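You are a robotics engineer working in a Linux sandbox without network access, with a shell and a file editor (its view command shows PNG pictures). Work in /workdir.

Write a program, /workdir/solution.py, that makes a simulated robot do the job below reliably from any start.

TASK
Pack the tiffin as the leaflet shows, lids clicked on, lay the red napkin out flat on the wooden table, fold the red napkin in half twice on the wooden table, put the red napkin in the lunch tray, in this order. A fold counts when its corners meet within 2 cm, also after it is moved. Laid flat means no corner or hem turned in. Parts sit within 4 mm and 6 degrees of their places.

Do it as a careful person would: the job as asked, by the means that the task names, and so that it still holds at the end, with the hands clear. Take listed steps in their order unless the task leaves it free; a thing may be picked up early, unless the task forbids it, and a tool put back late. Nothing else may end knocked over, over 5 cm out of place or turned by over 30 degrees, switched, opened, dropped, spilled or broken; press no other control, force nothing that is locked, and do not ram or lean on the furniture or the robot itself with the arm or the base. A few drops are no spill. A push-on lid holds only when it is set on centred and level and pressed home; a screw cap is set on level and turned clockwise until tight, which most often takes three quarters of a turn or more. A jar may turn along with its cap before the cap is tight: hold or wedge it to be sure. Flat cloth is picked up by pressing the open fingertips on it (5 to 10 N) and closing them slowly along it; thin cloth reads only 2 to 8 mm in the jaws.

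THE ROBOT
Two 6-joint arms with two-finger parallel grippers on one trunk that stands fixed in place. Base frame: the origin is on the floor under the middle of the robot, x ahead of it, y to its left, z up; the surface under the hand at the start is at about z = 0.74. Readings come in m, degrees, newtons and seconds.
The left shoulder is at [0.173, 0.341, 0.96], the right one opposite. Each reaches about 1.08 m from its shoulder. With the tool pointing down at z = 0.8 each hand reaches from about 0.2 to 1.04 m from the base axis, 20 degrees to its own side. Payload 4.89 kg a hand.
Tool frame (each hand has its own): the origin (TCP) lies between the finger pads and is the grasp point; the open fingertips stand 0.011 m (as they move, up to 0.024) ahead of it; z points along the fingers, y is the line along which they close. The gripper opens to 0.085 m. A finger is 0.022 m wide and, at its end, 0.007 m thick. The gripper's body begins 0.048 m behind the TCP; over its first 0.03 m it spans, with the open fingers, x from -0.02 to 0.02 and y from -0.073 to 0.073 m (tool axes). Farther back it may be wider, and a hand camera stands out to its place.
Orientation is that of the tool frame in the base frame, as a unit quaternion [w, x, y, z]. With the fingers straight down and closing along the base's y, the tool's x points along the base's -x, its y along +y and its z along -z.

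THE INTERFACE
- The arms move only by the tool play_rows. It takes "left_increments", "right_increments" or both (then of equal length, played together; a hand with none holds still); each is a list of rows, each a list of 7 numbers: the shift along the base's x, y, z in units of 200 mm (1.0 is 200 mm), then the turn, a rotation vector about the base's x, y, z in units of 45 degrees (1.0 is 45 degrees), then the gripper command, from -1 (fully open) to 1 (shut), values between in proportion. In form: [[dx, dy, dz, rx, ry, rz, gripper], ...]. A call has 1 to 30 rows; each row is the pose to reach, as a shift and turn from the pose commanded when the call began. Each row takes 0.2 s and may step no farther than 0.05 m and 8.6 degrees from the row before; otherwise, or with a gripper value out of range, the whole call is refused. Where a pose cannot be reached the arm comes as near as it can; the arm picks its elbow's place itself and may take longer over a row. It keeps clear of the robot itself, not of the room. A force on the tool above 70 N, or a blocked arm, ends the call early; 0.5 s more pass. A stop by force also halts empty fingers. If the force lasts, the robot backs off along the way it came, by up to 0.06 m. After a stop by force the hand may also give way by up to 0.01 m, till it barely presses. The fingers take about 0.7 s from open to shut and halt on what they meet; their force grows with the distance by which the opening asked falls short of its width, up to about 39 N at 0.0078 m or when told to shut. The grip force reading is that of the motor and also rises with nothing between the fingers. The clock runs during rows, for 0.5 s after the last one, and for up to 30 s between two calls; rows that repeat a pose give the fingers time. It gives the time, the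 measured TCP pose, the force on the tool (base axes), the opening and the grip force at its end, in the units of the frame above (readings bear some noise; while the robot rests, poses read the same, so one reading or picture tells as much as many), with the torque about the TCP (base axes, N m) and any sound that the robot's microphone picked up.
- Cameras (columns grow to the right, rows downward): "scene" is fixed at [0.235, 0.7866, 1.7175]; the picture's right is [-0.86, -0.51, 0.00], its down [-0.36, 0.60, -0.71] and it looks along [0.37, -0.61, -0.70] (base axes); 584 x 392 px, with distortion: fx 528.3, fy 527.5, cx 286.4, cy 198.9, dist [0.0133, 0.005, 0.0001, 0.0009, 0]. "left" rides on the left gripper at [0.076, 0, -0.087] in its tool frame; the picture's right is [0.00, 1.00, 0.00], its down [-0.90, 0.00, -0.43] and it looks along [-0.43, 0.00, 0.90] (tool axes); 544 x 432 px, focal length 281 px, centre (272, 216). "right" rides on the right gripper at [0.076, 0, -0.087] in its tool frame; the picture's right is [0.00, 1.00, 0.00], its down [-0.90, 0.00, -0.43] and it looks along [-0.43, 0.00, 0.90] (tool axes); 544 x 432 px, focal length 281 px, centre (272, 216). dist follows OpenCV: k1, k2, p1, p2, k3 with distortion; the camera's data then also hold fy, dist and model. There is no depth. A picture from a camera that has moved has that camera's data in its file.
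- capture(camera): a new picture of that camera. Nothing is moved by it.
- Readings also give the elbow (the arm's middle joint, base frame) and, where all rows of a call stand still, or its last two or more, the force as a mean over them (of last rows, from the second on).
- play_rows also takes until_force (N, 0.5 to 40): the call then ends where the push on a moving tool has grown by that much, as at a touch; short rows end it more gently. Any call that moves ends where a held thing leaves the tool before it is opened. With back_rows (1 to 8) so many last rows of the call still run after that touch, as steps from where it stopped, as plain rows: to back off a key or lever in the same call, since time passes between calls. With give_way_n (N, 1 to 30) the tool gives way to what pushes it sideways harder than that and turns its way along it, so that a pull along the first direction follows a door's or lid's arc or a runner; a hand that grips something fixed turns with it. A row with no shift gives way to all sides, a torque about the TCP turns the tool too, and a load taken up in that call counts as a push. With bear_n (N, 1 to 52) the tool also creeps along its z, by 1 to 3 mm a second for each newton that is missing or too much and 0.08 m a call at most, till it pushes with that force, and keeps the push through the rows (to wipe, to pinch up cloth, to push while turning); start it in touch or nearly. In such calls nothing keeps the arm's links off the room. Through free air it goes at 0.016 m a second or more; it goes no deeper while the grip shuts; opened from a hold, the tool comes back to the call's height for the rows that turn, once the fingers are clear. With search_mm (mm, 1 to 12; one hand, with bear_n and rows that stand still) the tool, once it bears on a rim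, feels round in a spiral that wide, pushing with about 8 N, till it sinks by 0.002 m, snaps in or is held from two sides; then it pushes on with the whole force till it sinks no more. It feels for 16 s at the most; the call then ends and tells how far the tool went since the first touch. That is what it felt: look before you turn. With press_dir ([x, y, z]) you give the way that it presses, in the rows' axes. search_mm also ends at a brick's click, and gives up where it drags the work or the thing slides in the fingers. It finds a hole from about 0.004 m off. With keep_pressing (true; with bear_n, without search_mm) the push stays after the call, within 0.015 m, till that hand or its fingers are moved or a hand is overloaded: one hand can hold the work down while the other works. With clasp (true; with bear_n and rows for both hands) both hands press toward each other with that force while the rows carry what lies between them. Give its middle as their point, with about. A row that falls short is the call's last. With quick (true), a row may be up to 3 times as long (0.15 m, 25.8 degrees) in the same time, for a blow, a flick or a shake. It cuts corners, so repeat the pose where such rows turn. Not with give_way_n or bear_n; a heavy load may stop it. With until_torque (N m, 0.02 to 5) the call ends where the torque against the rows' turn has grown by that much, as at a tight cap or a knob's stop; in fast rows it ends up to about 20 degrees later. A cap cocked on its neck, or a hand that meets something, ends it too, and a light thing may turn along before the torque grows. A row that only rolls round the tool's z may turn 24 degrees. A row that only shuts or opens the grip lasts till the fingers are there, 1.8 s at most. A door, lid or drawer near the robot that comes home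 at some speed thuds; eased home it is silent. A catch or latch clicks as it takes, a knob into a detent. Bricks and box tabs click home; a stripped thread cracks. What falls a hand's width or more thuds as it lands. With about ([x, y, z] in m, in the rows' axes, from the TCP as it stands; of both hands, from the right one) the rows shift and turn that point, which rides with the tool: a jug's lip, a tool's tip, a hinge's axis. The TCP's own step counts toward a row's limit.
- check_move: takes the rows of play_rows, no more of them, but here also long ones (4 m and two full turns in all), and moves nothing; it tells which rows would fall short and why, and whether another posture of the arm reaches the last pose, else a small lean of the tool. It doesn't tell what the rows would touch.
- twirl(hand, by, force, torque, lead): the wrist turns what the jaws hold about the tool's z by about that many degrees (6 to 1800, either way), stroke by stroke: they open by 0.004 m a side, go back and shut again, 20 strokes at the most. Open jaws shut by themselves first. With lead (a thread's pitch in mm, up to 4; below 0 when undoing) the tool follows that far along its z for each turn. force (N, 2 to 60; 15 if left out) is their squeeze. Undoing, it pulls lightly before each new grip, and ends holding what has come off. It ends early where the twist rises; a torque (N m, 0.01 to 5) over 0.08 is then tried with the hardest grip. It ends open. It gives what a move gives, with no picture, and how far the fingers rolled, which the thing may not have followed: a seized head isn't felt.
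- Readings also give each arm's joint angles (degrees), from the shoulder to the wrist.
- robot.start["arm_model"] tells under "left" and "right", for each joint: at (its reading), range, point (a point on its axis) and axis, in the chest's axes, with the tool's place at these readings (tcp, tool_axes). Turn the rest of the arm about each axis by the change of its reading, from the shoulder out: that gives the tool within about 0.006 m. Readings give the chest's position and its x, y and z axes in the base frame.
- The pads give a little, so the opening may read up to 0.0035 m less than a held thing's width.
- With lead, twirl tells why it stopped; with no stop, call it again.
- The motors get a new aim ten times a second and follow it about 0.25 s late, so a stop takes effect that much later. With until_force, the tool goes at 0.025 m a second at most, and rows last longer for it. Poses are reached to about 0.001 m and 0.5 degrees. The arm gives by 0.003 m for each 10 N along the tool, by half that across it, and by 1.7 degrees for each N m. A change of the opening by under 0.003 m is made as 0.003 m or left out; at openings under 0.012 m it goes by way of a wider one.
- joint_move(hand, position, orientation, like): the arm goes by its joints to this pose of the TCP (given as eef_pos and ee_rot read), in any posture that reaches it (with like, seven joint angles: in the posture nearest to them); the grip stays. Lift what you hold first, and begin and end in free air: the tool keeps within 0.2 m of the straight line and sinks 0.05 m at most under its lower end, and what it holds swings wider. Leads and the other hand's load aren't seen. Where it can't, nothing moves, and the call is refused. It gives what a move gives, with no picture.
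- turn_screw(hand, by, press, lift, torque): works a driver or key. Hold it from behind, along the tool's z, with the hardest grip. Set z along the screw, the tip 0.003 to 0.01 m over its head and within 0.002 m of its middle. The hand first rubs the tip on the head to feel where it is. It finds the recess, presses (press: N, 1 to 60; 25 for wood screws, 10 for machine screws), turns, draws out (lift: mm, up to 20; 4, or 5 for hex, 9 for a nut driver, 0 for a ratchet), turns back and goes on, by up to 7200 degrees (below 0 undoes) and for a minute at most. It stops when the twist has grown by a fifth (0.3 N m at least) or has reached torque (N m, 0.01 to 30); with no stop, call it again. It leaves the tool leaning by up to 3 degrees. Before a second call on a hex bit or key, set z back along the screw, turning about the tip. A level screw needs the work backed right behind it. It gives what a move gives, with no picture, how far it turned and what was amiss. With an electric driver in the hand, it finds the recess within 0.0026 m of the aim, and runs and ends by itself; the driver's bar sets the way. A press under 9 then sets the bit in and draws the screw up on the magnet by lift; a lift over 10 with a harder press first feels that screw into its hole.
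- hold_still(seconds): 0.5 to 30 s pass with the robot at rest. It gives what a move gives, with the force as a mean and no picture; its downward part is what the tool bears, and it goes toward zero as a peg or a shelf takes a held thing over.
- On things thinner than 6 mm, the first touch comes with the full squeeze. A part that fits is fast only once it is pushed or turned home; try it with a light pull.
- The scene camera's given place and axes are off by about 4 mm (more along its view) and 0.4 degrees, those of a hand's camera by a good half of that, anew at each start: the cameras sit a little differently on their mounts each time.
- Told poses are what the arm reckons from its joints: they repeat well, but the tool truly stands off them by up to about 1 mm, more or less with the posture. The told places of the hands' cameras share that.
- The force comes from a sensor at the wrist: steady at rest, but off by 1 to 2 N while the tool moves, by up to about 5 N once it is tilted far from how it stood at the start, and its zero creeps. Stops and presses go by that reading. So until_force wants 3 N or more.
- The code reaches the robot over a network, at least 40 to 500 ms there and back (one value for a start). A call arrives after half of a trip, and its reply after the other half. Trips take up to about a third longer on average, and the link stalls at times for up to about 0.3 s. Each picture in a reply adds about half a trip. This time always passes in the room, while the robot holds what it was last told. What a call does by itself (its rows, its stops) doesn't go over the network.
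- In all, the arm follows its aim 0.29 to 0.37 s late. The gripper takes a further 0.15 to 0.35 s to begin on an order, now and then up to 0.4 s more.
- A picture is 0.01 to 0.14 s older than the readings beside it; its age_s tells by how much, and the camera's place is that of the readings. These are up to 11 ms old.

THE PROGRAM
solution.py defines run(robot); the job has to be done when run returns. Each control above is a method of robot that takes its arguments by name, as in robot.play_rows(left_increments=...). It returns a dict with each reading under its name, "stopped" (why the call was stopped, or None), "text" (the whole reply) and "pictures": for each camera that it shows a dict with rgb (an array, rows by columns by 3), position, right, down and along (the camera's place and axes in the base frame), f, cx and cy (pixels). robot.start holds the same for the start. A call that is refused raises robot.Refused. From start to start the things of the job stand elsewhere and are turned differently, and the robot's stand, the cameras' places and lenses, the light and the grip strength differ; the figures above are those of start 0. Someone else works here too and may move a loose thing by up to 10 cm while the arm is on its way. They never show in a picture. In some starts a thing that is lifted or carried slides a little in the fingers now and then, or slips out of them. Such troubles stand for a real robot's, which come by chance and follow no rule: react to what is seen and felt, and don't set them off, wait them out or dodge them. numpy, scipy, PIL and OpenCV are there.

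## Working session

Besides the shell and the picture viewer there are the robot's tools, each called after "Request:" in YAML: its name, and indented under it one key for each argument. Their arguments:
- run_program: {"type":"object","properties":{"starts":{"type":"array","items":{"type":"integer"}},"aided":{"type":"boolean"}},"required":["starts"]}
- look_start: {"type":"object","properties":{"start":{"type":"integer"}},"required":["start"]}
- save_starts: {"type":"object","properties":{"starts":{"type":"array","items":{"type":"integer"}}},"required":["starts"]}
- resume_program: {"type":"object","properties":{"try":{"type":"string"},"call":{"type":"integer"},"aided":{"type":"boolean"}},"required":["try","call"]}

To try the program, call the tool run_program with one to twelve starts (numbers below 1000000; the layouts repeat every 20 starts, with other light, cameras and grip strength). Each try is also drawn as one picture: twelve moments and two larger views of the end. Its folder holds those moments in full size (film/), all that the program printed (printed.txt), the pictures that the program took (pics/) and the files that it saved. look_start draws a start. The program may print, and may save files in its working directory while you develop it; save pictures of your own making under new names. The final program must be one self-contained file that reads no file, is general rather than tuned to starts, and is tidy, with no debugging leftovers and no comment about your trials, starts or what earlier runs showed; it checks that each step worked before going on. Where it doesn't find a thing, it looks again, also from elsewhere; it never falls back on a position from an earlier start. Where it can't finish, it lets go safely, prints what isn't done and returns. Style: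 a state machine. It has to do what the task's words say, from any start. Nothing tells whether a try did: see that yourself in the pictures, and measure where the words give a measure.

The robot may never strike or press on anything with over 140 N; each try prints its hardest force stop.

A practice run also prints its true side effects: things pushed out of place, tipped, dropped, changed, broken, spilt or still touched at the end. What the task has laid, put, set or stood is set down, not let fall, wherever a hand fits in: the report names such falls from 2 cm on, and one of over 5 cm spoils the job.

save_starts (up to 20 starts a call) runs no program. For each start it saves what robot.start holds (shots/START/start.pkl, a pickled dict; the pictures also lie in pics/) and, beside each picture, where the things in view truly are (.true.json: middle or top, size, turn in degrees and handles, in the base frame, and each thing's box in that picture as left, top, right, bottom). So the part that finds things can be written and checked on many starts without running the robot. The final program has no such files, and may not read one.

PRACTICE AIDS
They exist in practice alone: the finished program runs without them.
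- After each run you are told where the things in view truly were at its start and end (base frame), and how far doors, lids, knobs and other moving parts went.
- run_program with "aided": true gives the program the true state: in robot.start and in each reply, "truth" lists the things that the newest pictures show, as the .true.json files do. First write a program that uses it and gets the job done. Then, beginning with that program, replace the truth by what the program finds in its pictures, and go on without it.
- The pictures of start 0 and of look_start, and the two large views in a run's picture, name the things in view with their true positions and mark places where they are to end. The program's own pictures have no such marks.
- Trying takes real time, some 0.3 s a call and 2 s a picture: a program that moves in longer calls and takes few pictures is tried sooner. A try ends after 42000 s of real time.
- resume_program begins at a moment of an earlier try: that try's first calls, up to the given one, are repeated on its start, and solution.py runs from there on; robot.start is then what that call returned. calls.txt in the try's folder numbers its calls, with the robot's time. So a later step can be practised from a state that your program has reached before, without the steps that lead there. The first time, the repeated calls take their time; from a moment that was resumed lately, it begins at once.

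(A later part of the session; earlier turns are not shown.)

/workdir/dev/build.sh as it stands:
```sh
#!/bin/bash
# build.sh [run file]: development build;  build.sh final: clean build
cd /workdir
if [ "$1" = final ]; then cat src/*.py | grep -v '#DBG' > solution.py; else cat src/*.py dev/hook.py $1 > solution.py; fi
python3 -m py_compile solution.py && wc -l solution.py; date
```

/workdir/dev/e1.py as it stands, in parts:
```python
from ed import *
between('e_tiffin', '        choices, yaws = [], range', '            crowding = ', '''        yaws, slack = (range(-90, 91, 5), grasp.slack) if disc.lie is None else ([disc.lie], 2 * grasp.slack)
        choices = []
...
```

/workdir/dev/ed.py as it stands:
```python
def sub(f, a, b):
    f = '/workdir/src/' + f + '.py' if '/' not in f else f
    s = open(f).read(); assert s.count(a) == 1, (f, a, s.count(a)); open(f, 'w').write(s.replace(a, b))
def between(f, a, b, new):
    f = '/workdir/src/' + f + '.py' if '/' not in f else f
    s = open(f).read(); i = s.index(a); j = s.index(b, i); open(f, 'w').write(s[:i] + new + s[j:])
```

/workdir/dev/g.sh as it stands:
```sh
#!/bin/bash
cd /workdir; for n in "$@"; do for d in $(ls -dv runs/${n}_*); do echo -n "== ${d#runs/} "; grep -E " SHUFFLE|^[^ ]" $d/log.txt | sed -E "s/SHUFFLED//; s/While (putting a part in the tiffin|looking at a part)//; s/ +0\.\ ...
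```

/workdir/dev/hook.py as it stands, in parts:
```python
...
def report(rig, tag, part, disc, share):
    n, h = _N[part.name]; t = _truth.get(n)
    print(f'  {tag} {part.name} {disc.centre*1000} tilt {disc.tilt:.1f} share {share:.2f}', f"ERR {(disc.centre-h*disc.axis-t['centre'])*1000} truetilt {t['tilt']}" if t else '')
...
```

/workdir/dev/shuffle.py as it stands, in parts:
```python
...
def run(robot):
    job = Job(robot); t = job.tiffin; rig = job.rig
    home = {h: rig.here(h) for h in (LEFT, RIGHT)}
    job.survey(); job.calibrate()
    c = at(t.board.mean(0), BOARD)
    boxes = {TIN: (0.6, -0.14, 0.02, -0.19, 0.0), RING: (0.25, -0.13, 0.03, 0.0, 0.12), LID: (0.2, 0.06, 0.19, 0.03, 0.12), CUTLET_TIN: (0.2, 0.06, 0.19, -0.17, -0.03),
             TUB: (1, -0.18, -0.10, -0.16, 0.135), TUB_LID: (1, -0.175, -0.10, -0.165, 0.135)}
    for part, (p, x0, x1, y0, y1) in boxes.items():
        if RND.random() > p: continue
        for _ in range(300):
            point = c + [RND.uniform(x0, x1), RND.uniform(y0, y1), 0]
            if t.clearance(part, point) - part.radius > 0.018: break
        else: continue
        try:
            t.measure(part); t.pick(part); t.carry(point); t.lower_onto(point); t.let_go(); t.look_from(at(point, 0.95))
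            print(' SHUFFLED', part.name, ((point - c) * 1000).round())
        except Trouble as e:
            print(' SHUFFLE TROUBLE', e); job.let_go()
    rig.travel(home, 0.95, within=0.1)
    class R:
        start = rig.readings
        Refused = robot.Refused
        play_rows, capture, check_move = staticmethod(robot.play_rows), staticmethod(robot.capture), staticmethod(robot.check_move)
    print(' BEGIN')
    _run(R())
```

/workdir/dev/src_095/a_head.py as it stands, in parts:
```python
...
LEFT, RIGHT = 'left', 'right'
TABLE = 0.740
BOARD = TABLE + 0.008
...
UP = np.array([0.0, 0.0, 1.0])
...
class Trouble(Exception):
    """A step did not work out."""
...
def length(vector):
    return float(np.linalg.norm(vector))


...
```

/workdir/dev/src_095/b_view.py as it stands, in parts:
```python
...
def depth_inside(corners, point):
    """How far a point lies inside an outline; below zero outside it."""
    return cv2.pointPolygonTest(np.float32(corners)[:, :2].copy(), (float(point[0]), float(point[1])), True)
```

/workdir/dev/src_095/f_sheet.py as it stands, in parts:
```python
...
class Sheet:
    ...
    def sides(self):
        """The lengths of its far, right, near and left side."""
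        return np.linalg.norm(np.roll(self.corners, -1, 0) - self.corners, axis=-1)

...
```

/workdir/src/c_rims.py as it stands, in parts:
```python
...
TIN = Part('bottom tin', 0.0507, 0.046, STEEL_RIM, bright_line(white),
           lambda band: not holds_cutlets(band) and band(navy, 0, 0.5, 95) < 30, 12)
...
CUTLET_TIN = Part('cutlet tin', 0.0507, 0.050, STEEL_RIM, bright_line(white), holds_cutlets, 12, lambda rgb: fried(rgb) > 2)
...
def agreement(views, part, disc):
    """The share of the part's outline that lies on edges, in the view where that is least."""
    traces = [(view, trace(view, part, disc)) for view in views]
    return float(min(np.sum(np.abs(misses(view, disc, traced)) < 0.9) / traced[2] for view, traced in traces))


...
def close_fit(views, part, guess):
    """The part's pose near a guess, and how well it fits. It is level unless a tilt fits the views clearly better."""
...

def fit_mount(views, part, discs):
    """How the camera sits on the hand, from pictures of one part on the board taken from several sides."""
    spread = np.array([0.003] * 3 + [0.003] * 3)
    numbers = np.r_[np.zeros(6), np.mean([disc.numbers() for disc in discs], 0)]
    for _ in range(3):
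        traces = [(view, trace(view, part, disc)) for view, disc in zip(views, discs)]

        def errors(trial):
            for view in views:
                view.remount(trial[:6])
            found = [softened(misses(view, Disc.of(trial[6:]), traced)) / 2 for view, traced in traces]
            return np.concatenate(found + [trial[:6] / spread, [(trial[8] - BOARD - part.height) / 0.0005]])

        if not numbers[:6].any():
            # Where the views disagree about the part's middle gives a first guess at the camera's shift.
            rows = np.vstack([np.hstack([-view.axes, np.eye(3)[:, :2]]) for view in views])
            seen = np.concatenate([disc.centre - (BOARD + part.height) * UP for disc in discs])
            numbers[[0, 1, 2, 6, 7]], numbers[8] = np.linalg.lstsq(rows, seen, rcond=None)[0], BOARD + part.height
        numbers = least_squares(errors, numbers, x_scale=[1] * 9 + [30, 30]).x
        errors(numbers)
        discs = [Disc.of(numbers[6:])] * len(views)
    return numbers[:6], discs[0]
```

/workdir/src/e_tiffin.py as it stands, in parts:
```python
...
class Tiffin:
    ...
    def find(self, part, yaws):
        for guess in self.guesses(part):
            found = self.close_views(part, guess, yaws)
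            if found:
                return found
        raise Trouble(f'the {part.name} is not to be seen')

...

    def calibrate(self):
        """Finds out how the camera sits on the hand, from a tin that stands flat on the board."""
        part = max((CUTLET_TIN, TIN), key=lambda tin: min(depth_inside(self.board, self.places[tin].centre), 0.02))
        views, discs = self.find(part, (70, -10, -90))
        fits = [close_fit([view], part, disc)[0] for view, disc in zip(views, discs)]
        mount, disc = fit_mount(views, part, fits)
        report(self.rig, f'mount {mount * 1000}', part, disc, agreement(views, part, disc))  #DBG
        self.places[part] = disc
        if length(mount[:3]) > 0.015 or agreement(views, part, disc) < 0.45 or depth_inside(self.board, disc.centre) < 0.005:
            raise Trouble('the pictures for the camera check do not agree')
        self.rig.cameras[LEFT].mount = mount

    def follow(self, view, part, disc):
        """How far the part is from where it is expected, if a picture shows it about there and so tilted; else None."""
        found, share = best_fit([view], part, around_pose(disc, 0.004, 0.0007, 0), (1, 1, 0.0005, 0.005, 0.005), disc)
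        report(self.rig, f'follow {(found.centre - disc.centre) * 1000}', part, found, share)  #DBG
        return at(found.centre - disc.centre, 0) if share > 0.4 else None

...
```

```bash
cd /workdir && sed -e 's/CUTLET_TIN: (0.2, 0.06, 0.19, -0.17, -0.03)/CUTLET_TIN: (0.9, 0.06, 0.15, -0.185, -0.14)/' -e 's/TIN: (0.6, -0.14/TIN: (0.2, -0.14/' -e 's/LID: (0.2, 0.06, 0.19, 0.03, 0.12)/LID: (0.7, 0.15, 0.2, 0.03, 0.10)/' dev/shuffle.py > dev/shuffle2.py && dev/build.sh dev/shuffle2.py
```

```text
2091 solution.py
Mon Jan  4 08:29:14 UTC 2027
```

Request:
run_program:
  starts: [21,24,44,45,33,35]
  aided: true

```text
start 21: the program ran to its end; ended at 565 s after 330 calls; force stops 0; side effects: tiffin pot on the floor; picture: runs/099_start21/film.png
truly, at the start (base frame, m): bottom tiffin tin middle [0.576, 0.119, 0.771], turned -90.0 degrees; mini mayo tub middle [0.446, 0.218, 0.762], turned -34.0 degrees; cooling ring middle [0.581, 0.251, 0.758], turned -90.0 degrees; cutlet tin middle [0.714, 0.119, 0.773], turned -90.0 degrees; white tub lid middle [0.471, 0.113, 0.755], turned 20.0 degrees; tiffin lid middle [0.714, 0.249, 0.765], turned -90.0 degrees; red napkin middle [0.634, -0.143, 0.754], its own corners [[0.801, -0.059, 0.741], [0.794, -0.239, 0.744], [0.469, -0.228, 0.741], [0.473, -0.063, 0.742]], 40% lying open; wooden table top [0.792, -0.145, 0.74], turned -90.0 degrees; lunch tray top [0.591, -0.473, 0.744], turned -90.0 degrees; tiffin board middle [0.606, 0.183, 0.744], turned -90.0 degrees; lunch tray middle [0.591, -0.473, 0.749], turned -90.0 degrees
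truly, at the end (base frame, m): 
While finding the parts: not found: mayo tub
While finding the parts: not found: mayo tub
While finding the parts: not found: mayo tub
While finding the parts: not found: mayo tub
While finding the parts: not found: mayo tub
While finding the parts: not found: mayo tub
While finding the parts: not found: mayo tub
While finding the parts: not found: mayo tub
While finding the parts: not found: mayo tub
While finding the parts: not found: mayo tub
While finding the parts: not found: mayo tub
While finding the parts: not found: mayo tub
Not done: pack the tiffin, lay the napkin out flat, fold it once, fold it twice, put it in the tray

start 24: the program ran to its end; ended at 464 s after 200 calls; force stops 0; side effects: none; picture: runs/099_start24/film.png
truly, at the start (base frame, m): bottom tiffin tin middle [0.724, 0.169, 0.771], turned -91.0 degrees; mini mayo tub middle [0.609, 0.326, 0.762], turned 130.0 degrees; cooling ring middle [0.731, 0.301, 0.758], turned -91.0 degrees; cutlet tin middle [0.862, 0.166, 0.773], turned -91.0 degrees; white tub lid middle [0.597, 0.098, 0.751], turned -172.0 degrees; tiffin lid middle [0.864, 0.296, 0.765], turned -91.0 degrees; red napkin middle [0.784, -0.093, 0.754], its own corners [[0.951, -0.009, 0.741], [0.944, -0.188, 0.744], [0.619, -0.178, 0.741], [0.623, -0.013, 0.742]], 40% lying open; wooden table top [0.943, -0.095, 0.74], turned -90.0 degrees; lunch tray top [0.741, -0.423, 0.744], turned -90.0 degrees; lunch tray middle [0.741, -0.423, 0.749], turned -90.0 degrees
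truly, at the end (base frame, m): bottom tiffin tin middle [0.728, 0.096, 0.769], turned -91.0 degrees; mini mayo tub middle [0.604, 0.342, 0.762], turned 130.0 degrees; cooling ring middle [0.731, 0.301, 0.758], turned -91.0 degrees; cutlet tin middle [0.847, 0.073, 0.77], turned -91.0 degrees; white tub lid middle [0.615, 0.067, 0.747], turned -171.0 degrees; tiffin lid middle [0.939, 0.313, 0.763], turned -90.0 degrees; red napkin middle [0.784, -0.093, 0.754], its own corners [[0.951, -0.009, 0.741], [0.944, -0.188, 0.744], [0.619, -0.178, 0.741], [0.623, -0.013, 0.742]], 40% lying open; wooden table top [0.943, -0.095, 0.74], turned -90.0 degrees; lunch tray top [0.741, -0.423, 0.744], turned -90.0 degrees; tiffin board middle [0.755, 0.232, 0.744], turned -91.0 degrees; lunch tray middle [0.741, -0.423, 0.749], turned -90.0 degrees; tiffin leaflet middle [1.131, 0.025, 0.873], turned -90.0 degrees
While checking the camera: the pictures for the camera check do not agree
While checking the camera: the pictures for the camera check do not agree
While checking the camera: the pictures for the camera check do not agree
While checking the camera: the pictures for the camera check do not agree
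While checking the camera: the pictures for the camera check do not agree
While checking the camera: the pictures for the camera check do not agree
While checking the camera: the pictures for the camera check do not agree
While checking the camera: the pictures for the camera check do not agree
While checking the camera: the pictures for the camera check do not agree
While checking the camera: the pictures for the camera check do not agree
While checking the camera: the pictures for the camera check do not agree
While checking the camera: the pictures for the camera check do not agree
Not done: pack the tiffin, lay the napkin out flat, fold it once, fold it twice, put it in the tray

start 44: the program ran to its end; ended at 577 s after 302 calls; force stops 0; side effects: none; picture: runs/099_start44/film.png
truly, at the start (base frame, m): bottom tiffin tin middle [0.724, 0.169, 0.771], turned -91.0 degrees; mini mayo tub middle [0.609, 0.326, 0.762], turned 130.0 degrees; cooling ring middle [0.731, 0.301, 0.758], turned -91.0 degrees; cutlet tin middle [0.862, 0.166, 0.773], turned -91.0 degrees; white tub lid middle [0.597, 0.098, 0.751], turned -172.0 degrees; tiffin lid middle [0.864, 0.296, 0.765], turned -91.0 degrees; red napkin middle [0.784, -0.093, 0.754], its own corners [[0.951, -0.009, 0.741], [0.944, -0.188, 0.744], [0.619, -0.178, 0.741], [0.623, -0.013, 0.742]], 40% lying open; wooden table top [0.943, -0.095, 0.74], turned -90.0 degrees; lunch tray top [0.741, -0.423, 0.744], turned -90.0 degrees; lunch tray middle [0.741, -0.423, 0.749], turned -90.0 degrees; tiffin board middle [0.755, 0.232, 0.744], turned -91.0 degrees
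truly, at the end (base frame, m): bottom tiffin tin middle [0.725, 0.169, 0.771], turned -91.0 degrees; cutlet tin middle [0.724, 0.169, 0.812], turned -91.0 degrees; tiffin lid middle [0.724, 0.169, 0.847], turned -90.0 degrees; red napkin middle [0.784, -0.093, 0.754], its own corners [[0.951, -0.009, 0.741], [0.944, -0.188, 0.744], [0.619, -0.178, 0.741], [0.623, -0.013, 0.742]], 40% lying open; lunch tray top [0.741, -0.423, 0.744], turned -90.0 degrees; tiffin board middle [0.755, 0.232, 0.744], turned -91.0 degrees; lunch tray middle [0.741, -0.423, 0.749], turned -90.0 degrees; tiffin leaflet middle [1.131, 0.025, 0.873], turned -90.0 degrees
While putting a part in the tiffin: the cutlet tin slipped out of the fingers
While putting a part in the tiffin: the tiffin lid slipped out of the fingers
While putting a part in the tiffin: the tiffin lid slipped out of the fingers
STOPPED FIND_TRAY

start 45: the program ran to its end; ended at 368 s after 199 calls; force stops 0; side effects: none; picture: runs/099_start45/film.png
truly, at the start (base frame, m): bottom tiffin tin middle [0.726, 0.277, 0.771], turned -90.0 degrees; mini mayo tub middle [0.581, 0.424, 0.759], turned 161.0 degrees; cooling ring middle [0.731, 0.409, 0.758], turned -90.0 degrees; cutlet tin middle [0.864, 0.277, 0.773], turned -90.0 degrees; white tub lid middle [0.592, 0.307, 0.755], turned -14.0 degrees; tiffin lid middle [0.864, 0.407, 0.765], turned -90.0 degrees; red napkin middle [0.784, 0.007, 0.754], its own corners [[0.951, 0.091, 0.741], [0.944, -0.089, 0.744], [0.619, -0.078, 0.741], [0.623, 0.087, 0.742]], 40% lying open; wooden table top [0.942, 0.005, 0.74], turned -90.0 degrees; lunch tray top [0.741, -0.323, 0.744], turned -90.0 degrees; lunch tray middle [0.741, -0.323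, 0.749], turned -90.0 degrees
truly, at the end (base frame, m): bottom tiffin tin middle [0.745, 0.204, 0.769], turned -90.0 degrees; mini mayo tub middle [0.643, 0.401, 0.762], turned 162.0 degrees; cooling ring middle [0.731, 0.409, 0.758], turned -90.0 degrees; cutlet tin middle [0.885, 0.177, 0.769], turned -90.0 degrees; white tub lid middle [0.618, 0.31, 0.755], turned -13.0 degrees; tiffin lid middle [0.95, 0.408, 0.762], turned -90.0 degrees; red napkin middle [0.784, 0.007, 0.754], its own corners [[0.951, 0.091, 0.741], [0.944, -0.089, 0.744], [0.619, -0.078, 0.741], [0.623, 0.087, 0.742]], 40% lying open; lunch tray top [0.741, -0.323, 0.744], turned -90.0 degrees; tiffin board middle [0.756, 0.341, 0.744], turned -90.0 degrees; lunch tray middle [0.741, -0.323, 0.749], turned -90.0 degrees; tiffin leaflet middle [1.131, 0.125, 0.873], turned -90.0 degrees
While checking the camera: the pictures for the camera check do not agree
While checking the camera: the pictures for the camera check do not agree
While checking the camera: the pictures for the camera check do not agree
While checking the camera: the pictures for the camera check do not agree
While checking the camera: the pictures for the camera check do not agree
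While checking the camera: the pictures for the camera check do not agree
While checking the camera: the pictures for the camera check do not agree
While checking the camera: the pictures for the camera check do not agree
While checking the camera: the pictures for the camera check do not agree
While checking the camera: the pictures for the camera check do not agree
While checking the camera: the pictures for the camera check do not agree
While checking the camera: the pictures for the camera check do not agree
Not done: pack the tiffin, lay the napkin out flat, fold it once, fold it twice, put it in the tray

start 33: the program ran to its end; ended at 439 s after 255 calls; force stops 0; side effects: none; picture: runs/099_start33/film.png
truly, at the start (base frame, m): bottom tiffin tin middle [0.576, 0.219, 0.771], turned -90.0 degrees; mini mayo tub middle [0.432, 0.317, 0.76], turned -93.0 degrees; cooling ring middle [0.581, 0.351, 0.758], turned -90.0 degrees; cutlet tin middle [0.714, 0.219, 0.773], turned -90.0 degrees; white tub lid middle [0.464, 0.175, 0.755], turned -19.0 degrees; tiffin lid middle [0.714, 0.349, 0.765], turned -90.0 degrees; red napkin middle [0.634, -0.043, 0.754], its own corners [[0.801, 0.041, 0.741], [0.794, -0.139, 0.744], [0.469, -0.128, 0.741], [0.473, 0.037, 0.742]], 40% lying open; wooden table top [0.792, -0.045, 0.74], turned -90.0 degrees; lunch tray top [0.577, -0.374, 0.744], turned -90.0 degrees; tiffin board middle [0.606, 0.283, 0.744], turned -90.0 degrees; lunch tray middle [0.577, -0.374, 0.749], turned -90.0 degrees; tiffin leaflet middle [0.981, 0.075, 0.873], turned -90.0 degrees
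truly, at the end (base frame, m): bottom tiffin tin middle [0.632, 0.219, 0.771], turned -91.0 degrees; cutlet tin middle [0.631, 0.219, 0.812], turned -86.0 degrees; tiffin lid middle [0.631, 0.219, 0.847], turned -90.0 degrees; red napkin middle [0.634, -0.043, 0.754], its own corners [[0.801, 0.041, 0.741], [0.794, -0.139, 0.744], [0.469, -0.128, 0.741], [0.473, 0.037, 0.742]], 40% lying open; lunch tray top [0.577, -0.374, 0.744], turned -90.0 degrees; tiffin board middle [0.606, 0.283, 0.744], turned -90.0 degrees; lunch tray middle [0.577, -0.374, 0.749], turned -90.0 degrees; tiffin leaflet middle [0.981, 0.075, 0.873], turned -90.0 degrees
While putting a part in the tiffin: the bottom tin no longer stands where it did
STOPPED FIND_TRAY

start 35: the program ran to its end; ended at 412 s after 240 calls; force stops 0; side effects: none; picture: runs/099_start35/film.png
truly, at the start (base frame, m): bottom tiffin tin middle [0.576, 0.169, 0.771], turned -90.0 degrees; mini mayo tub middle [0.438, 0.098, 0.759], turned -68.0 degrees; cooling ring middle [0.581, 0.301, 0.758], turned -90.0 degrees; cutlet tin middle [0.714, 0.169, 0.773], turned -90.0 degrees; white tub lid middle [0.478, 0.334, 0.755], turned 176.0 degrees; tiffin lid middle [0.714, 0.299, 0.765], turned -90.0 degrees; red napkin middle [0.634, -0.093, 0.754], its own corners [[0.801, -0.009, 0.741], [0.794, -0.189, 0.744], [0.469, -0.178, 0.741], [0.473, -0.013, 0.742]], 40% lying open; wooden table top [0.792, -0.095, 0.74], turned -90.0 degrees; lunch tray top [0.591, -0.423, 0.744], turned -90.0 degrees; tiffin board middle [0.606, 0.233, 0.744], turned -90.0 degrees; lunch tray middle [0.591, -0.423, 0.749], turned -90.0 degrees
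truly, at the end (base frame, m): bottom tiffin tin middle [0.577, 0.169, 0.771], turned -90.0 degrees; cutlet tin middle [0.577, 0.168, 0.812], turned -90.0 degrees; tiffin lid middle [0.577, 0.168, 0.847], turned -90.0 degrees; red napkin middle [0.634, -0.093, 0.754], its own corners [[0.801, -0.009, 0.741], [0.794, -0.189, 0.744], [0.469, -0.178, 0.741], [0.473, -0.013, 0.742]], 40% lying open; lunch tray top [0.591, -0.423, 0.744], turned -90.0 degrees; tiffin board middle [0.606, 0.233, 0.744], turned -90.0 degrees; lunch tray middle [0.591, -0.423, 0.749], turned -90.0 degrees; tiffin leaflet middle [0.981, 0.025, 0.873], turned -90.0 degrees
STOPPED FIND_TRAY
```

```bash
cd /workdir && dev/g.sh 099; grep "  mount" runs/099*/log.txt | cut -c6-170; dev/build.sh dev/drop.py
```

```text
== 099_start21  SHUFFLE TROUBLE the bottom tin is not between the fingers; cooling ring [-49. 72.]; tiffin lid [171. 92.]; cutlet tin [ 150. -140.]; mayo tub [-115. 135.]; tub lid [-149. 59.];While finding the parts: not found: mayo tub;While finding the parts: not found: mayo tub;While finding the parts: not found: mayo tub;While finding the parts: not found: mayo tub;While finding the parts: not found: mayo tub;While finding the parts: not found: mayo tub;While finding the parts: not found: mayo tub;While finding the parts: not found: mayo tub;While finding the parts: not found: mayo tub;While finding the parts: not found: mayo tub;While finding the parts: not found: mayo tub;While finding the parts: not

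== 099_start24  bottom tin [ -28. -127.]; tiffin lid [181. 87.]; cutlet tin [ 90. -152.]; mayo tub [-152. 116.]; tub lid [-143. -160.];While checking the camera: the pictures for the camera check do not agree;While checking the camera: the pictures for the camera check do not agree;While checking the camera: the pictures for the camera check do not agree;While checking the camera: the pictures for the camera check do not agree;While checking the camera: the pictures for the camera check do not agree;While checking the camera: the pictures for the camera check do not agree;While checking the camera: the pictures for the camera check do not agree;While checking the camera: the pictures for the camera check d

== 099_start33  tiffin lid [159. 85.]; cutlet tin [ 76. -177.]; mayo tub [-138. 93.]; tub lid [-137. -52.];: the bottom tin no longer stands where it did;STOPPED FIND_TRAY;
 tiffin lid truetilt 9;
== 099_start35  tiffin lid [175. 54.]; cutlet tin [ 137. -154.]; SHUFFLE TROUBLE the mayo tub is not between the fingers; tub lid [-136. -26.];STOPPED FIND_TRAY;
 cutlet tin truetilt 6; tiffin lid truetilt 8;
== 099_start44  tiffin lid [191. 85.]; mayo tub [-137. -5.]; tub lid [-165. -164.];: the cutlet tin slipped out of the fingers;: the tiffin lid slipped out of the fingers;: the tiffin lid slipped out of the fingers;STOPPED FIND_TRAY;
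 tiffin lid truetilt 7; tiffin lid truetilt 7;
== 099_start45  bottom tin [ -7. -132.]; tiffin lid [197. 69.]; cutlet tin [ 132. -159.]; mayo tub [-110. 62.]; tub lid [-136. -29.];While checking the camera: the pictures for the camera check do not agree;While checking the camera: the pictures for the camera check do not agree;While checking the camera: the pictures for the camera check do not agree;While checking the camera: the pictures for the camera check do not agree;While checking the camera: the pictures for the camera check do not agree;While checking the camera: the pictures for the camera check do not agree;While checking the camera: the pictures for the camera check do not agree;While checking the camera: the pictures for the camera check do 

099_start21/log.txt:  mount [-1.8  1.7 -0.3 -0.8 -0.   0.1] cutlet tin [713.6 117.9 798. ] tilt 0.2 share 0.70 ERR [-0.3 -1.  -0. ] truetilt 0
099_start24/log.txt:  mount [ 2.8 -1.6  0.2  0.9  1.6  0.6] cutlet tin [862.1 165.6 798. ] tilt 0.4 share 0.68 ERR [ 0.  -0.6  0. ] truetilt 0
099_start24/log.txt:  mount [ 2.7 -0.1 -3.1 -0.9  0.4  0. ] bottom tin [728.2  92.4 793.9] tilt 5.2 share 0.56 ERR [ 0.8 -1.6  2. ] truetilt 8
099_start24/log.txt:  mount [ 2.9 -0.8 -1.4  0.4  1.3  0.5] bottom tin [728.2  92.6 794. ] tilt 8.0 share 0.65 ERR [ 0.7 -0.2  2.2] truetilt 8
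099_start24/log.txt:  mount [ 3.   0.6 -4.3 -0.7  1.5  0.6] bottom tin [728.1  92.8 793.9] tilt 4.7 share 0.51 ERR [ 1.3 -1.8  2. ] truetilt 8
099_start24/log.txt:  mount [ 3.  -0.4 -1.6  0.2  0.9  0.3] bottom tin [728.2  92.3 794. ] tilt 8.6 share 0.65 ERR [ 0.9 -0.3  2.2] truetilt 8
099_start24/log.txt:  mount [ 3.  -0.7 -1.2  0.7  1.7  0.7] bottom tin [728.1  92.6 794. ] tilt 7.8 share 0.65 ERR [ 0.5 -0.3  2.2] truetilt 8
099_start24/log.txt:  mount [ 3.  -0.7 -1.   0.8  1.5  0.5] bottom tin [728.2  92.8 794. ] tilt 7.4 share 0.62 ERR [ 0.6 -0.3  2.2] truetilt 8
099_start24/log.txt:  mount [ 3.  -0.6 -1.3  0.   0.5  0.1] bottom tin [728.3  92.5 794. ] tilt 8.8 share 0.62 ERR [ 0.9 -0.   2.2] truetilt 8
099_start24/log.txt:  mount [ 3.  -0.8 -1.2  0.4  1.5  0.5] bottom tin [728.3  92.7 794. ] tilt 7.7 share 0.69 ERR [ 0.7 -0.2  2.2] truetilt 8
099_start24/log.txt:  mount [ 2.9 -0.8 -1.1  0.4  1.5  0.6] bottom tin [728.3  92.6 794. ] tilt 7.5 share 0.63 ERR [ 0.6 -0.4  2.2] truetilt 8
099_start24/log.txt:  mount [ 3.  -0.3 -1.9  0.1  1.3  0.5] bottom tin [728.3  92.5 794. ] tilt 8.4 share 0.66 ERR [ 1.2 -0.3  2.2] truetilt 8
099_start24/log.txt:  mount [ 2.8 -0.8 -1.1  0.6  1.7  0.7] bottom tin [728.2  92.5 794. ] tilt 8.0 share 0.63 ERR [ 0.6 -0.3  2.2] truetilt 8
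099_start24/log.txt:  mount [ 2.9 -0.9 -1.3  0.5  1.8  0.7] bottom tin [728.2  92.7 794. ] tilt 7.6 share 0.64 ERR [ 0.6 -0.3  2.2] truetilt 8
099_start33/log.txt:  mount [ 1.6 -0.3  0.2 -0.2  0.9  0.3] cutlet tin [713.7 218.7 798. ] tilt 0.4 share 0.61 ERR [-0.4 -0.5  0. ] truetilt 0
099_start33/log.txt:  mount [ 2.  -0.3  0.5 -0.   0.6  0.1] bottom tin [575.6 218.7 794. ] tilt 0.1 share 0.79 ERR [-0.4 -0.3  0. ] truetilt 0
099_start35/log.txt:  mount [ 3.6  0.3 -1.2 -0.9  1.5  0.6] cutlet tin [714.3 168.8 798. ] tilt 0.2 share 0.76 ERR [ 0.3 -0.3 -0. ] truetilt 0
099_start35/log.txt:  mount [ 3.7  0.3 -1.  -0.3  1.6  0.6] bottom tin [576.1 169.  794. ] tilt 0.1 share 0.78 ERR [ 0.2  0.  -0. ] truetilt 0
099_start44/log.txt:  mount [ 1.5 -0.3  6.5 -0.4  0.5  0.2] cutlet tin [861.7 165.8 798.2] tilt 0.1 share 0.74 ERR [-0.3 -0.2  0.2] truetilt 0
099_start44/log.txt:  mount [ 1.5 -0.4  6.7 -0.4  0.6  0.2] cutlet tin [861.6 165.7 798.2] tilt 0.3 share 0.69 ERR [-0.4 -0.2  0.2] truetilt 0
099_start45/log.txt:  mount [ 2.7  0.4  2.3 -0.3  0.5  0.2] cutlet tin [864.3 276.5 798.1] tilt 0.3 share 0.71 ERR [ 0.3 -0.3  0.1] truetilt 0
099_start45/log.txt:  mount [ 2.5  1.3  0.6 -0.1  1.4  0.5] bottom tin [745.7 200.6 794. ] tilt 7.7 share 0.61 ERR [ 0.7 -0.3  2.2] truetilt 8
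099_start45/log.txt:  mount [2.7 1.1 0.6 0.1 1.3 0.5] bottom tin [745.4 200.5 794. ] tilt 8.0 share 0.66 ERR [ 0.6 -0.3  2.2] truetilt 8
099_start45/log.txt:  mount [2.6 1.2 0.4 0.1 1.4 0.6] bottom tin [745.5 200.6 794. ] tilt 7.8 share 0.71 ERR [ 0.7 -0.3  2.2] truetilt 8
099_start45/log.txt:  mount [2.6 1.2 0.5 0.2 1.1 0.4] bottom tin [745.6 200.5 794. ] tilt 7.7 share 0.75 ERR [ 0.7 -0.4  2.2] truetilt 8
099_start45/log.txt:  mount [ 2.6  1.3  0.5 -0.1  1.5  0.6] bottom tin [745.4 200.7 794. ] tilt 7.9 share 0.62 ERR [ 0.6 -0.2  2.2] truetilt 8
099_start45/log.txt:  mount [2.8 1.3 0.5 0.2 1.3 0.5] bottom tin [745.5 200.7 794. ] tilt 7.9 share 0.68 ERR [ 0.7 -0.2  2.2] truetilt 8
099_start45/log.txt:  mount [ 2.7  1.3  0.4 -0.1  1.5  0.6] bottom tin [745.4 200.6 794. ] tilt 8.1 share 0.71 ERR [ 0.7 -0.2  2.2] truetilt 8
099_start45/log.txt:  mount [ 2.7  1.2  0.4 -0.1  1.   0.3] bottom tin [745.5 200.7 794. ] tilt 7.7 share 0.69 ERR [ 0.7 -0.2  2.2] truetilt 8
099_start45/log.txt:  mount [2.6 1.3 0.4 0.  1.2 0.5] bottom tin [745.5 200.5 794. ] tilt 7.7 share 0.72 ERR [ 0.7 -0.4  2.2] truetilt 8
099_start45/log.txt:  mount [2.7 1.4 0.5 0.1 1.3 0.5] bottom tin [745.6 200.6 794. ] tilt 7.9 share 0.67 ERR [ 0.8 -0.3  2.2] truetilt 8
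099_start45/log.txt:  mount [2.7 1.4 0.5 0.1 1.5 0.6] bottom tin [745.6 200.7 794. ] tilt 8.1 share 0.68 ERR [ 0.8 -0.1  2.2] truetilt 8
099_start45/log.txt:  mount [2.7 1.4 0.5 0.3 0.9 0.3] bottom tin [745.5 200.5 794. ] tilt 7.9 share 0.69 ERR [ 0.7 -0.3  2.2] truetilt 8
2083 solution.py
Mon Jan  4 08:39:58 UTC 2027
```

```bash
cd /workdir/dev && python3 - <<'EOF'
from ed import *
between('e_tiffin', '    def calibrate(self):', '    def follow(self', '''    def calibrate(self):
        """Finds out how the camera sits on the hand, if it can from a tin that stands flat on the board."""
        part = max((CUTLET_TIN, TIN), key=lambda tin: min(depth_inside(self.board, self.places[tin].centre), 0.02))
        views, discs = self.find(part, (70, -10, -90))
        fits = [close_fit([view], part, disc)[0] for view, disc in zip(views, discs)]
        tilt = np.median([fit.tilt for fit in fits])
        on_board = depth_inside(self.board, fits[1].centre) > (-0.02 if tilt < 3 else 0.01)
        foot = BOARD if on_board else TABLE + 0.9 * part.radius * np.radians(tilt)
        mount, disc = fit_mount(views, part, fits, foot + part.height)
        report(self.rig, f'mount {mount * 1000}', part, disc, agreement(views, part, disc))  #DBG
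        if length(mount[:3]) > 0.015 or agreement(views, part, disc) < 0.45:
            raise Trouble('the pictures for the camera check do not agree')
        self.rig.cameras[LEFT].mount = mount
        self.places[part] = disc

''')
sub('c_rims', '''def fit_mount(views, part, discs):
    """How the camera sits on the hand, from pictures of one part on the board taken from several sides."""''', '''def fit_mount(views, part, discs, height):
    """How the camera sits on the hand, from pictures taken from several sides of one rim at a known height."""''')
sub('c_rims', "(trial[8] - BOARD - part.height)", "(trial[8] - height)")
sub('c_rims', "disc.centre - (BOARD + part.height) * UP for", "disc.centre - height * UP for")
sub('c_rims', "rcond=None)[0], BOARD + part.height", "rcond=None)[0], height")
EOF
cd ..; grep -B7 "slipped out" runs/099_start44/log.txt | cut -c1-200; grep -B8 "SHUFFLED mayo" runs/099_start21/log.txt | cut -c1-200; dev/build.sh dev/drop.py
```

```text
      t=322.0 l p=[0.8615, 0.2167, 0.804] e=[-0.   0.2  0. ] F=[-1.1, -0.6, -0.3] g=0.0215/0.1 {'until_force': 4.0}   
  pic 57 left
  follow [ 0.2  0.1 -0.3] cutlet tin [861.7 166.  797.7] tilt 0.2 share 0.82 ERR [-0.4  0.  -0.3] truetilt 0
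      t=324.9 l p=[0.8615, 0.2167, 0.8041] e=[-0.   0.2  0.1] F=[-1.8, -1.0, 1.0] g=0.0041/19.0    
      t=326.3 l p=[0.8621, 0.2166, 0.8636] e=[ 0.6  0.1 -0.4] F=[-1.1, 0.0, -0.7] g=0.0/16.1    row 3 (left hand): the held thing left the tool; the commanded pose is now 
      t=327.4 l p=[0.8609, 0.2165, 0.8637] e=[-0.6  0.  -0.3] F=[-1.0, -0.7, -0.6] g=0.0/15.6    
      t=330.1 l p=[0.7232, 0.1141, 0.8644] e=[-1.   0.3  0.4] F=[-1.0, -0.4, -0.1] g=0.0/16.2    
While putting a part in the tiffin: the cutlet tin slipped out of the fingers
--
      t=416.9 l p=[0.9454, 0.3143, 0.789] e=[0.7 0.3 0.5] F=[-1.3, 0.1, 0.1] g=0.05/0.1 {'until_force': 4.0}   
  pic 74 left
  follow [ 0.4  0.3 -0.4] tiffin lid [941.3 313.9 753.7] tilt 6.8 share 1.00 ERR [ 0.3 -0.   0.6] truetilt 7
      t=419.5 l p=[0.9455, 0.3143, 0.7893] e=[0.8 0.3 0.8] F=[-1.5, 0.3, 0.7] g=0.0259/21.6    
      t=421.1 l p=[0.9454, 0.314, 0.8618] e=[  0.7   0.  -29.1] F=[-1.0, -0.2, -0.1] g=0.0141/1.7    row 5 (left hand): the held thing left the tool; the commanded pose is now 
      t=422.4 l p=[0.9445, 0.3136, 0.8902] e=[-0.2 -0.4 -0.7] F=[-0.8, -0.1, -0.5] g=0.0/17.4    
      t=424.8 l p=[0.8323, 0.2705, 0.8906] e=[ 0.2  0.3 -0.3] F=[-0.8, 0.4, 0.1] g=0.0/17.9    
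While putting a part in the tiffin: the tiffin lid slipped out of the fingers
--
      t=475.6 l p=[0.9483, 0.3151, 0.7877] e=[ 0.4  0.  -0.1] F=[-0.8, -0.2, 0.1] g=0.0503/0.2 {'until_force': 4.0}   
  pic 85 left
  follow [0.5 0.3 0.2] tiffin lid [944.9 314.9 753.5] tilt 6.5 share 1.00 ERR [-0.1  0.   0.5] truetilt 7
      t=478.8 l p=[0.9483, 0.3152, 0.7878] e=[ 0.4  0.1 -0. ] F=[-0.1, 0.0, 0.0] g=0.0259/21.3    
      t=480.9 l p=[0.9482, 0.3152, 0.8903] e=[ 0.3  0.1 -0.1] F=[-0.7, -0.4, -1.3] g=0.0259/21.8    
      t=483.2 l p=[0.8316, 0.2708, 0.8902] e=[-0.   0.5 -0.2] F=[-0.8, -0.2, 0.0] g=0.007/1.7  thud  row 7 (left hand): the held thing left the tool; the commanded pose is now 
      t=484.4 l p=[0.8316, 0.2707, 0.8905] e=[-0.   0.4  0.1] F=[-1.1, -0.1, 0.2] g=0.0/17.2    
While putting a part in the tiffin: the tiffin lid slipped out of the fingers
      t=145.7 l p=[0.4455, 0.2181, 0.8433] e=[-0.4  0.7  0.1] F=[0.2, -0.3, -0.5] g=0.043/16.7    
      t=147.8 l p=[0.4889, 0.3207, 0.8428] e=[-0.   0.7 -0.4] F=[0.1, -0.3, -0.2] g=0.043/16.9    
      t=152.3 l p=[0.489, 0.3206, 0.7812] e=[ 0.1  0.6 10. ] F=[0.4, 0.3, 0.1] g=0.043/17.0 {'until_force': 4.0}   row 19 (left hand): the force on the tool changed by as much as was asked; 
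      t=154.9 l p=[0.489, 0.3208, 0.7813] e=[0.  0.2 0.1] F=[0.1, 0.4, 0.3] g=0.0522/0.6    
      t=157.0 l p=[0.4886, 0.3205, 0.821] e=[-0.2 -0.1 -0.3] F=[0.2, -0.2, -0.2] g=0.0522/0.0    
      t=158.2 l p=[0.4883, 0.3207, 0.8429] e=[-0.5  0.1 -0.1] F=[-0.4, 0.3, -0.3] g=0.0522/0.1    
      t=159.7 l p=[0.4881, 0.32, 0.9501] e=[-0.9  0.   0.1] F=[0.1, 0.0, -0.3] g=0.0851/0.1    
  pic 24 left
 SHUFFLED mayo tub [-115.  135.    0.]
2086 solution.py
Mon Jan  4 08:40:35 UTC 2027
```

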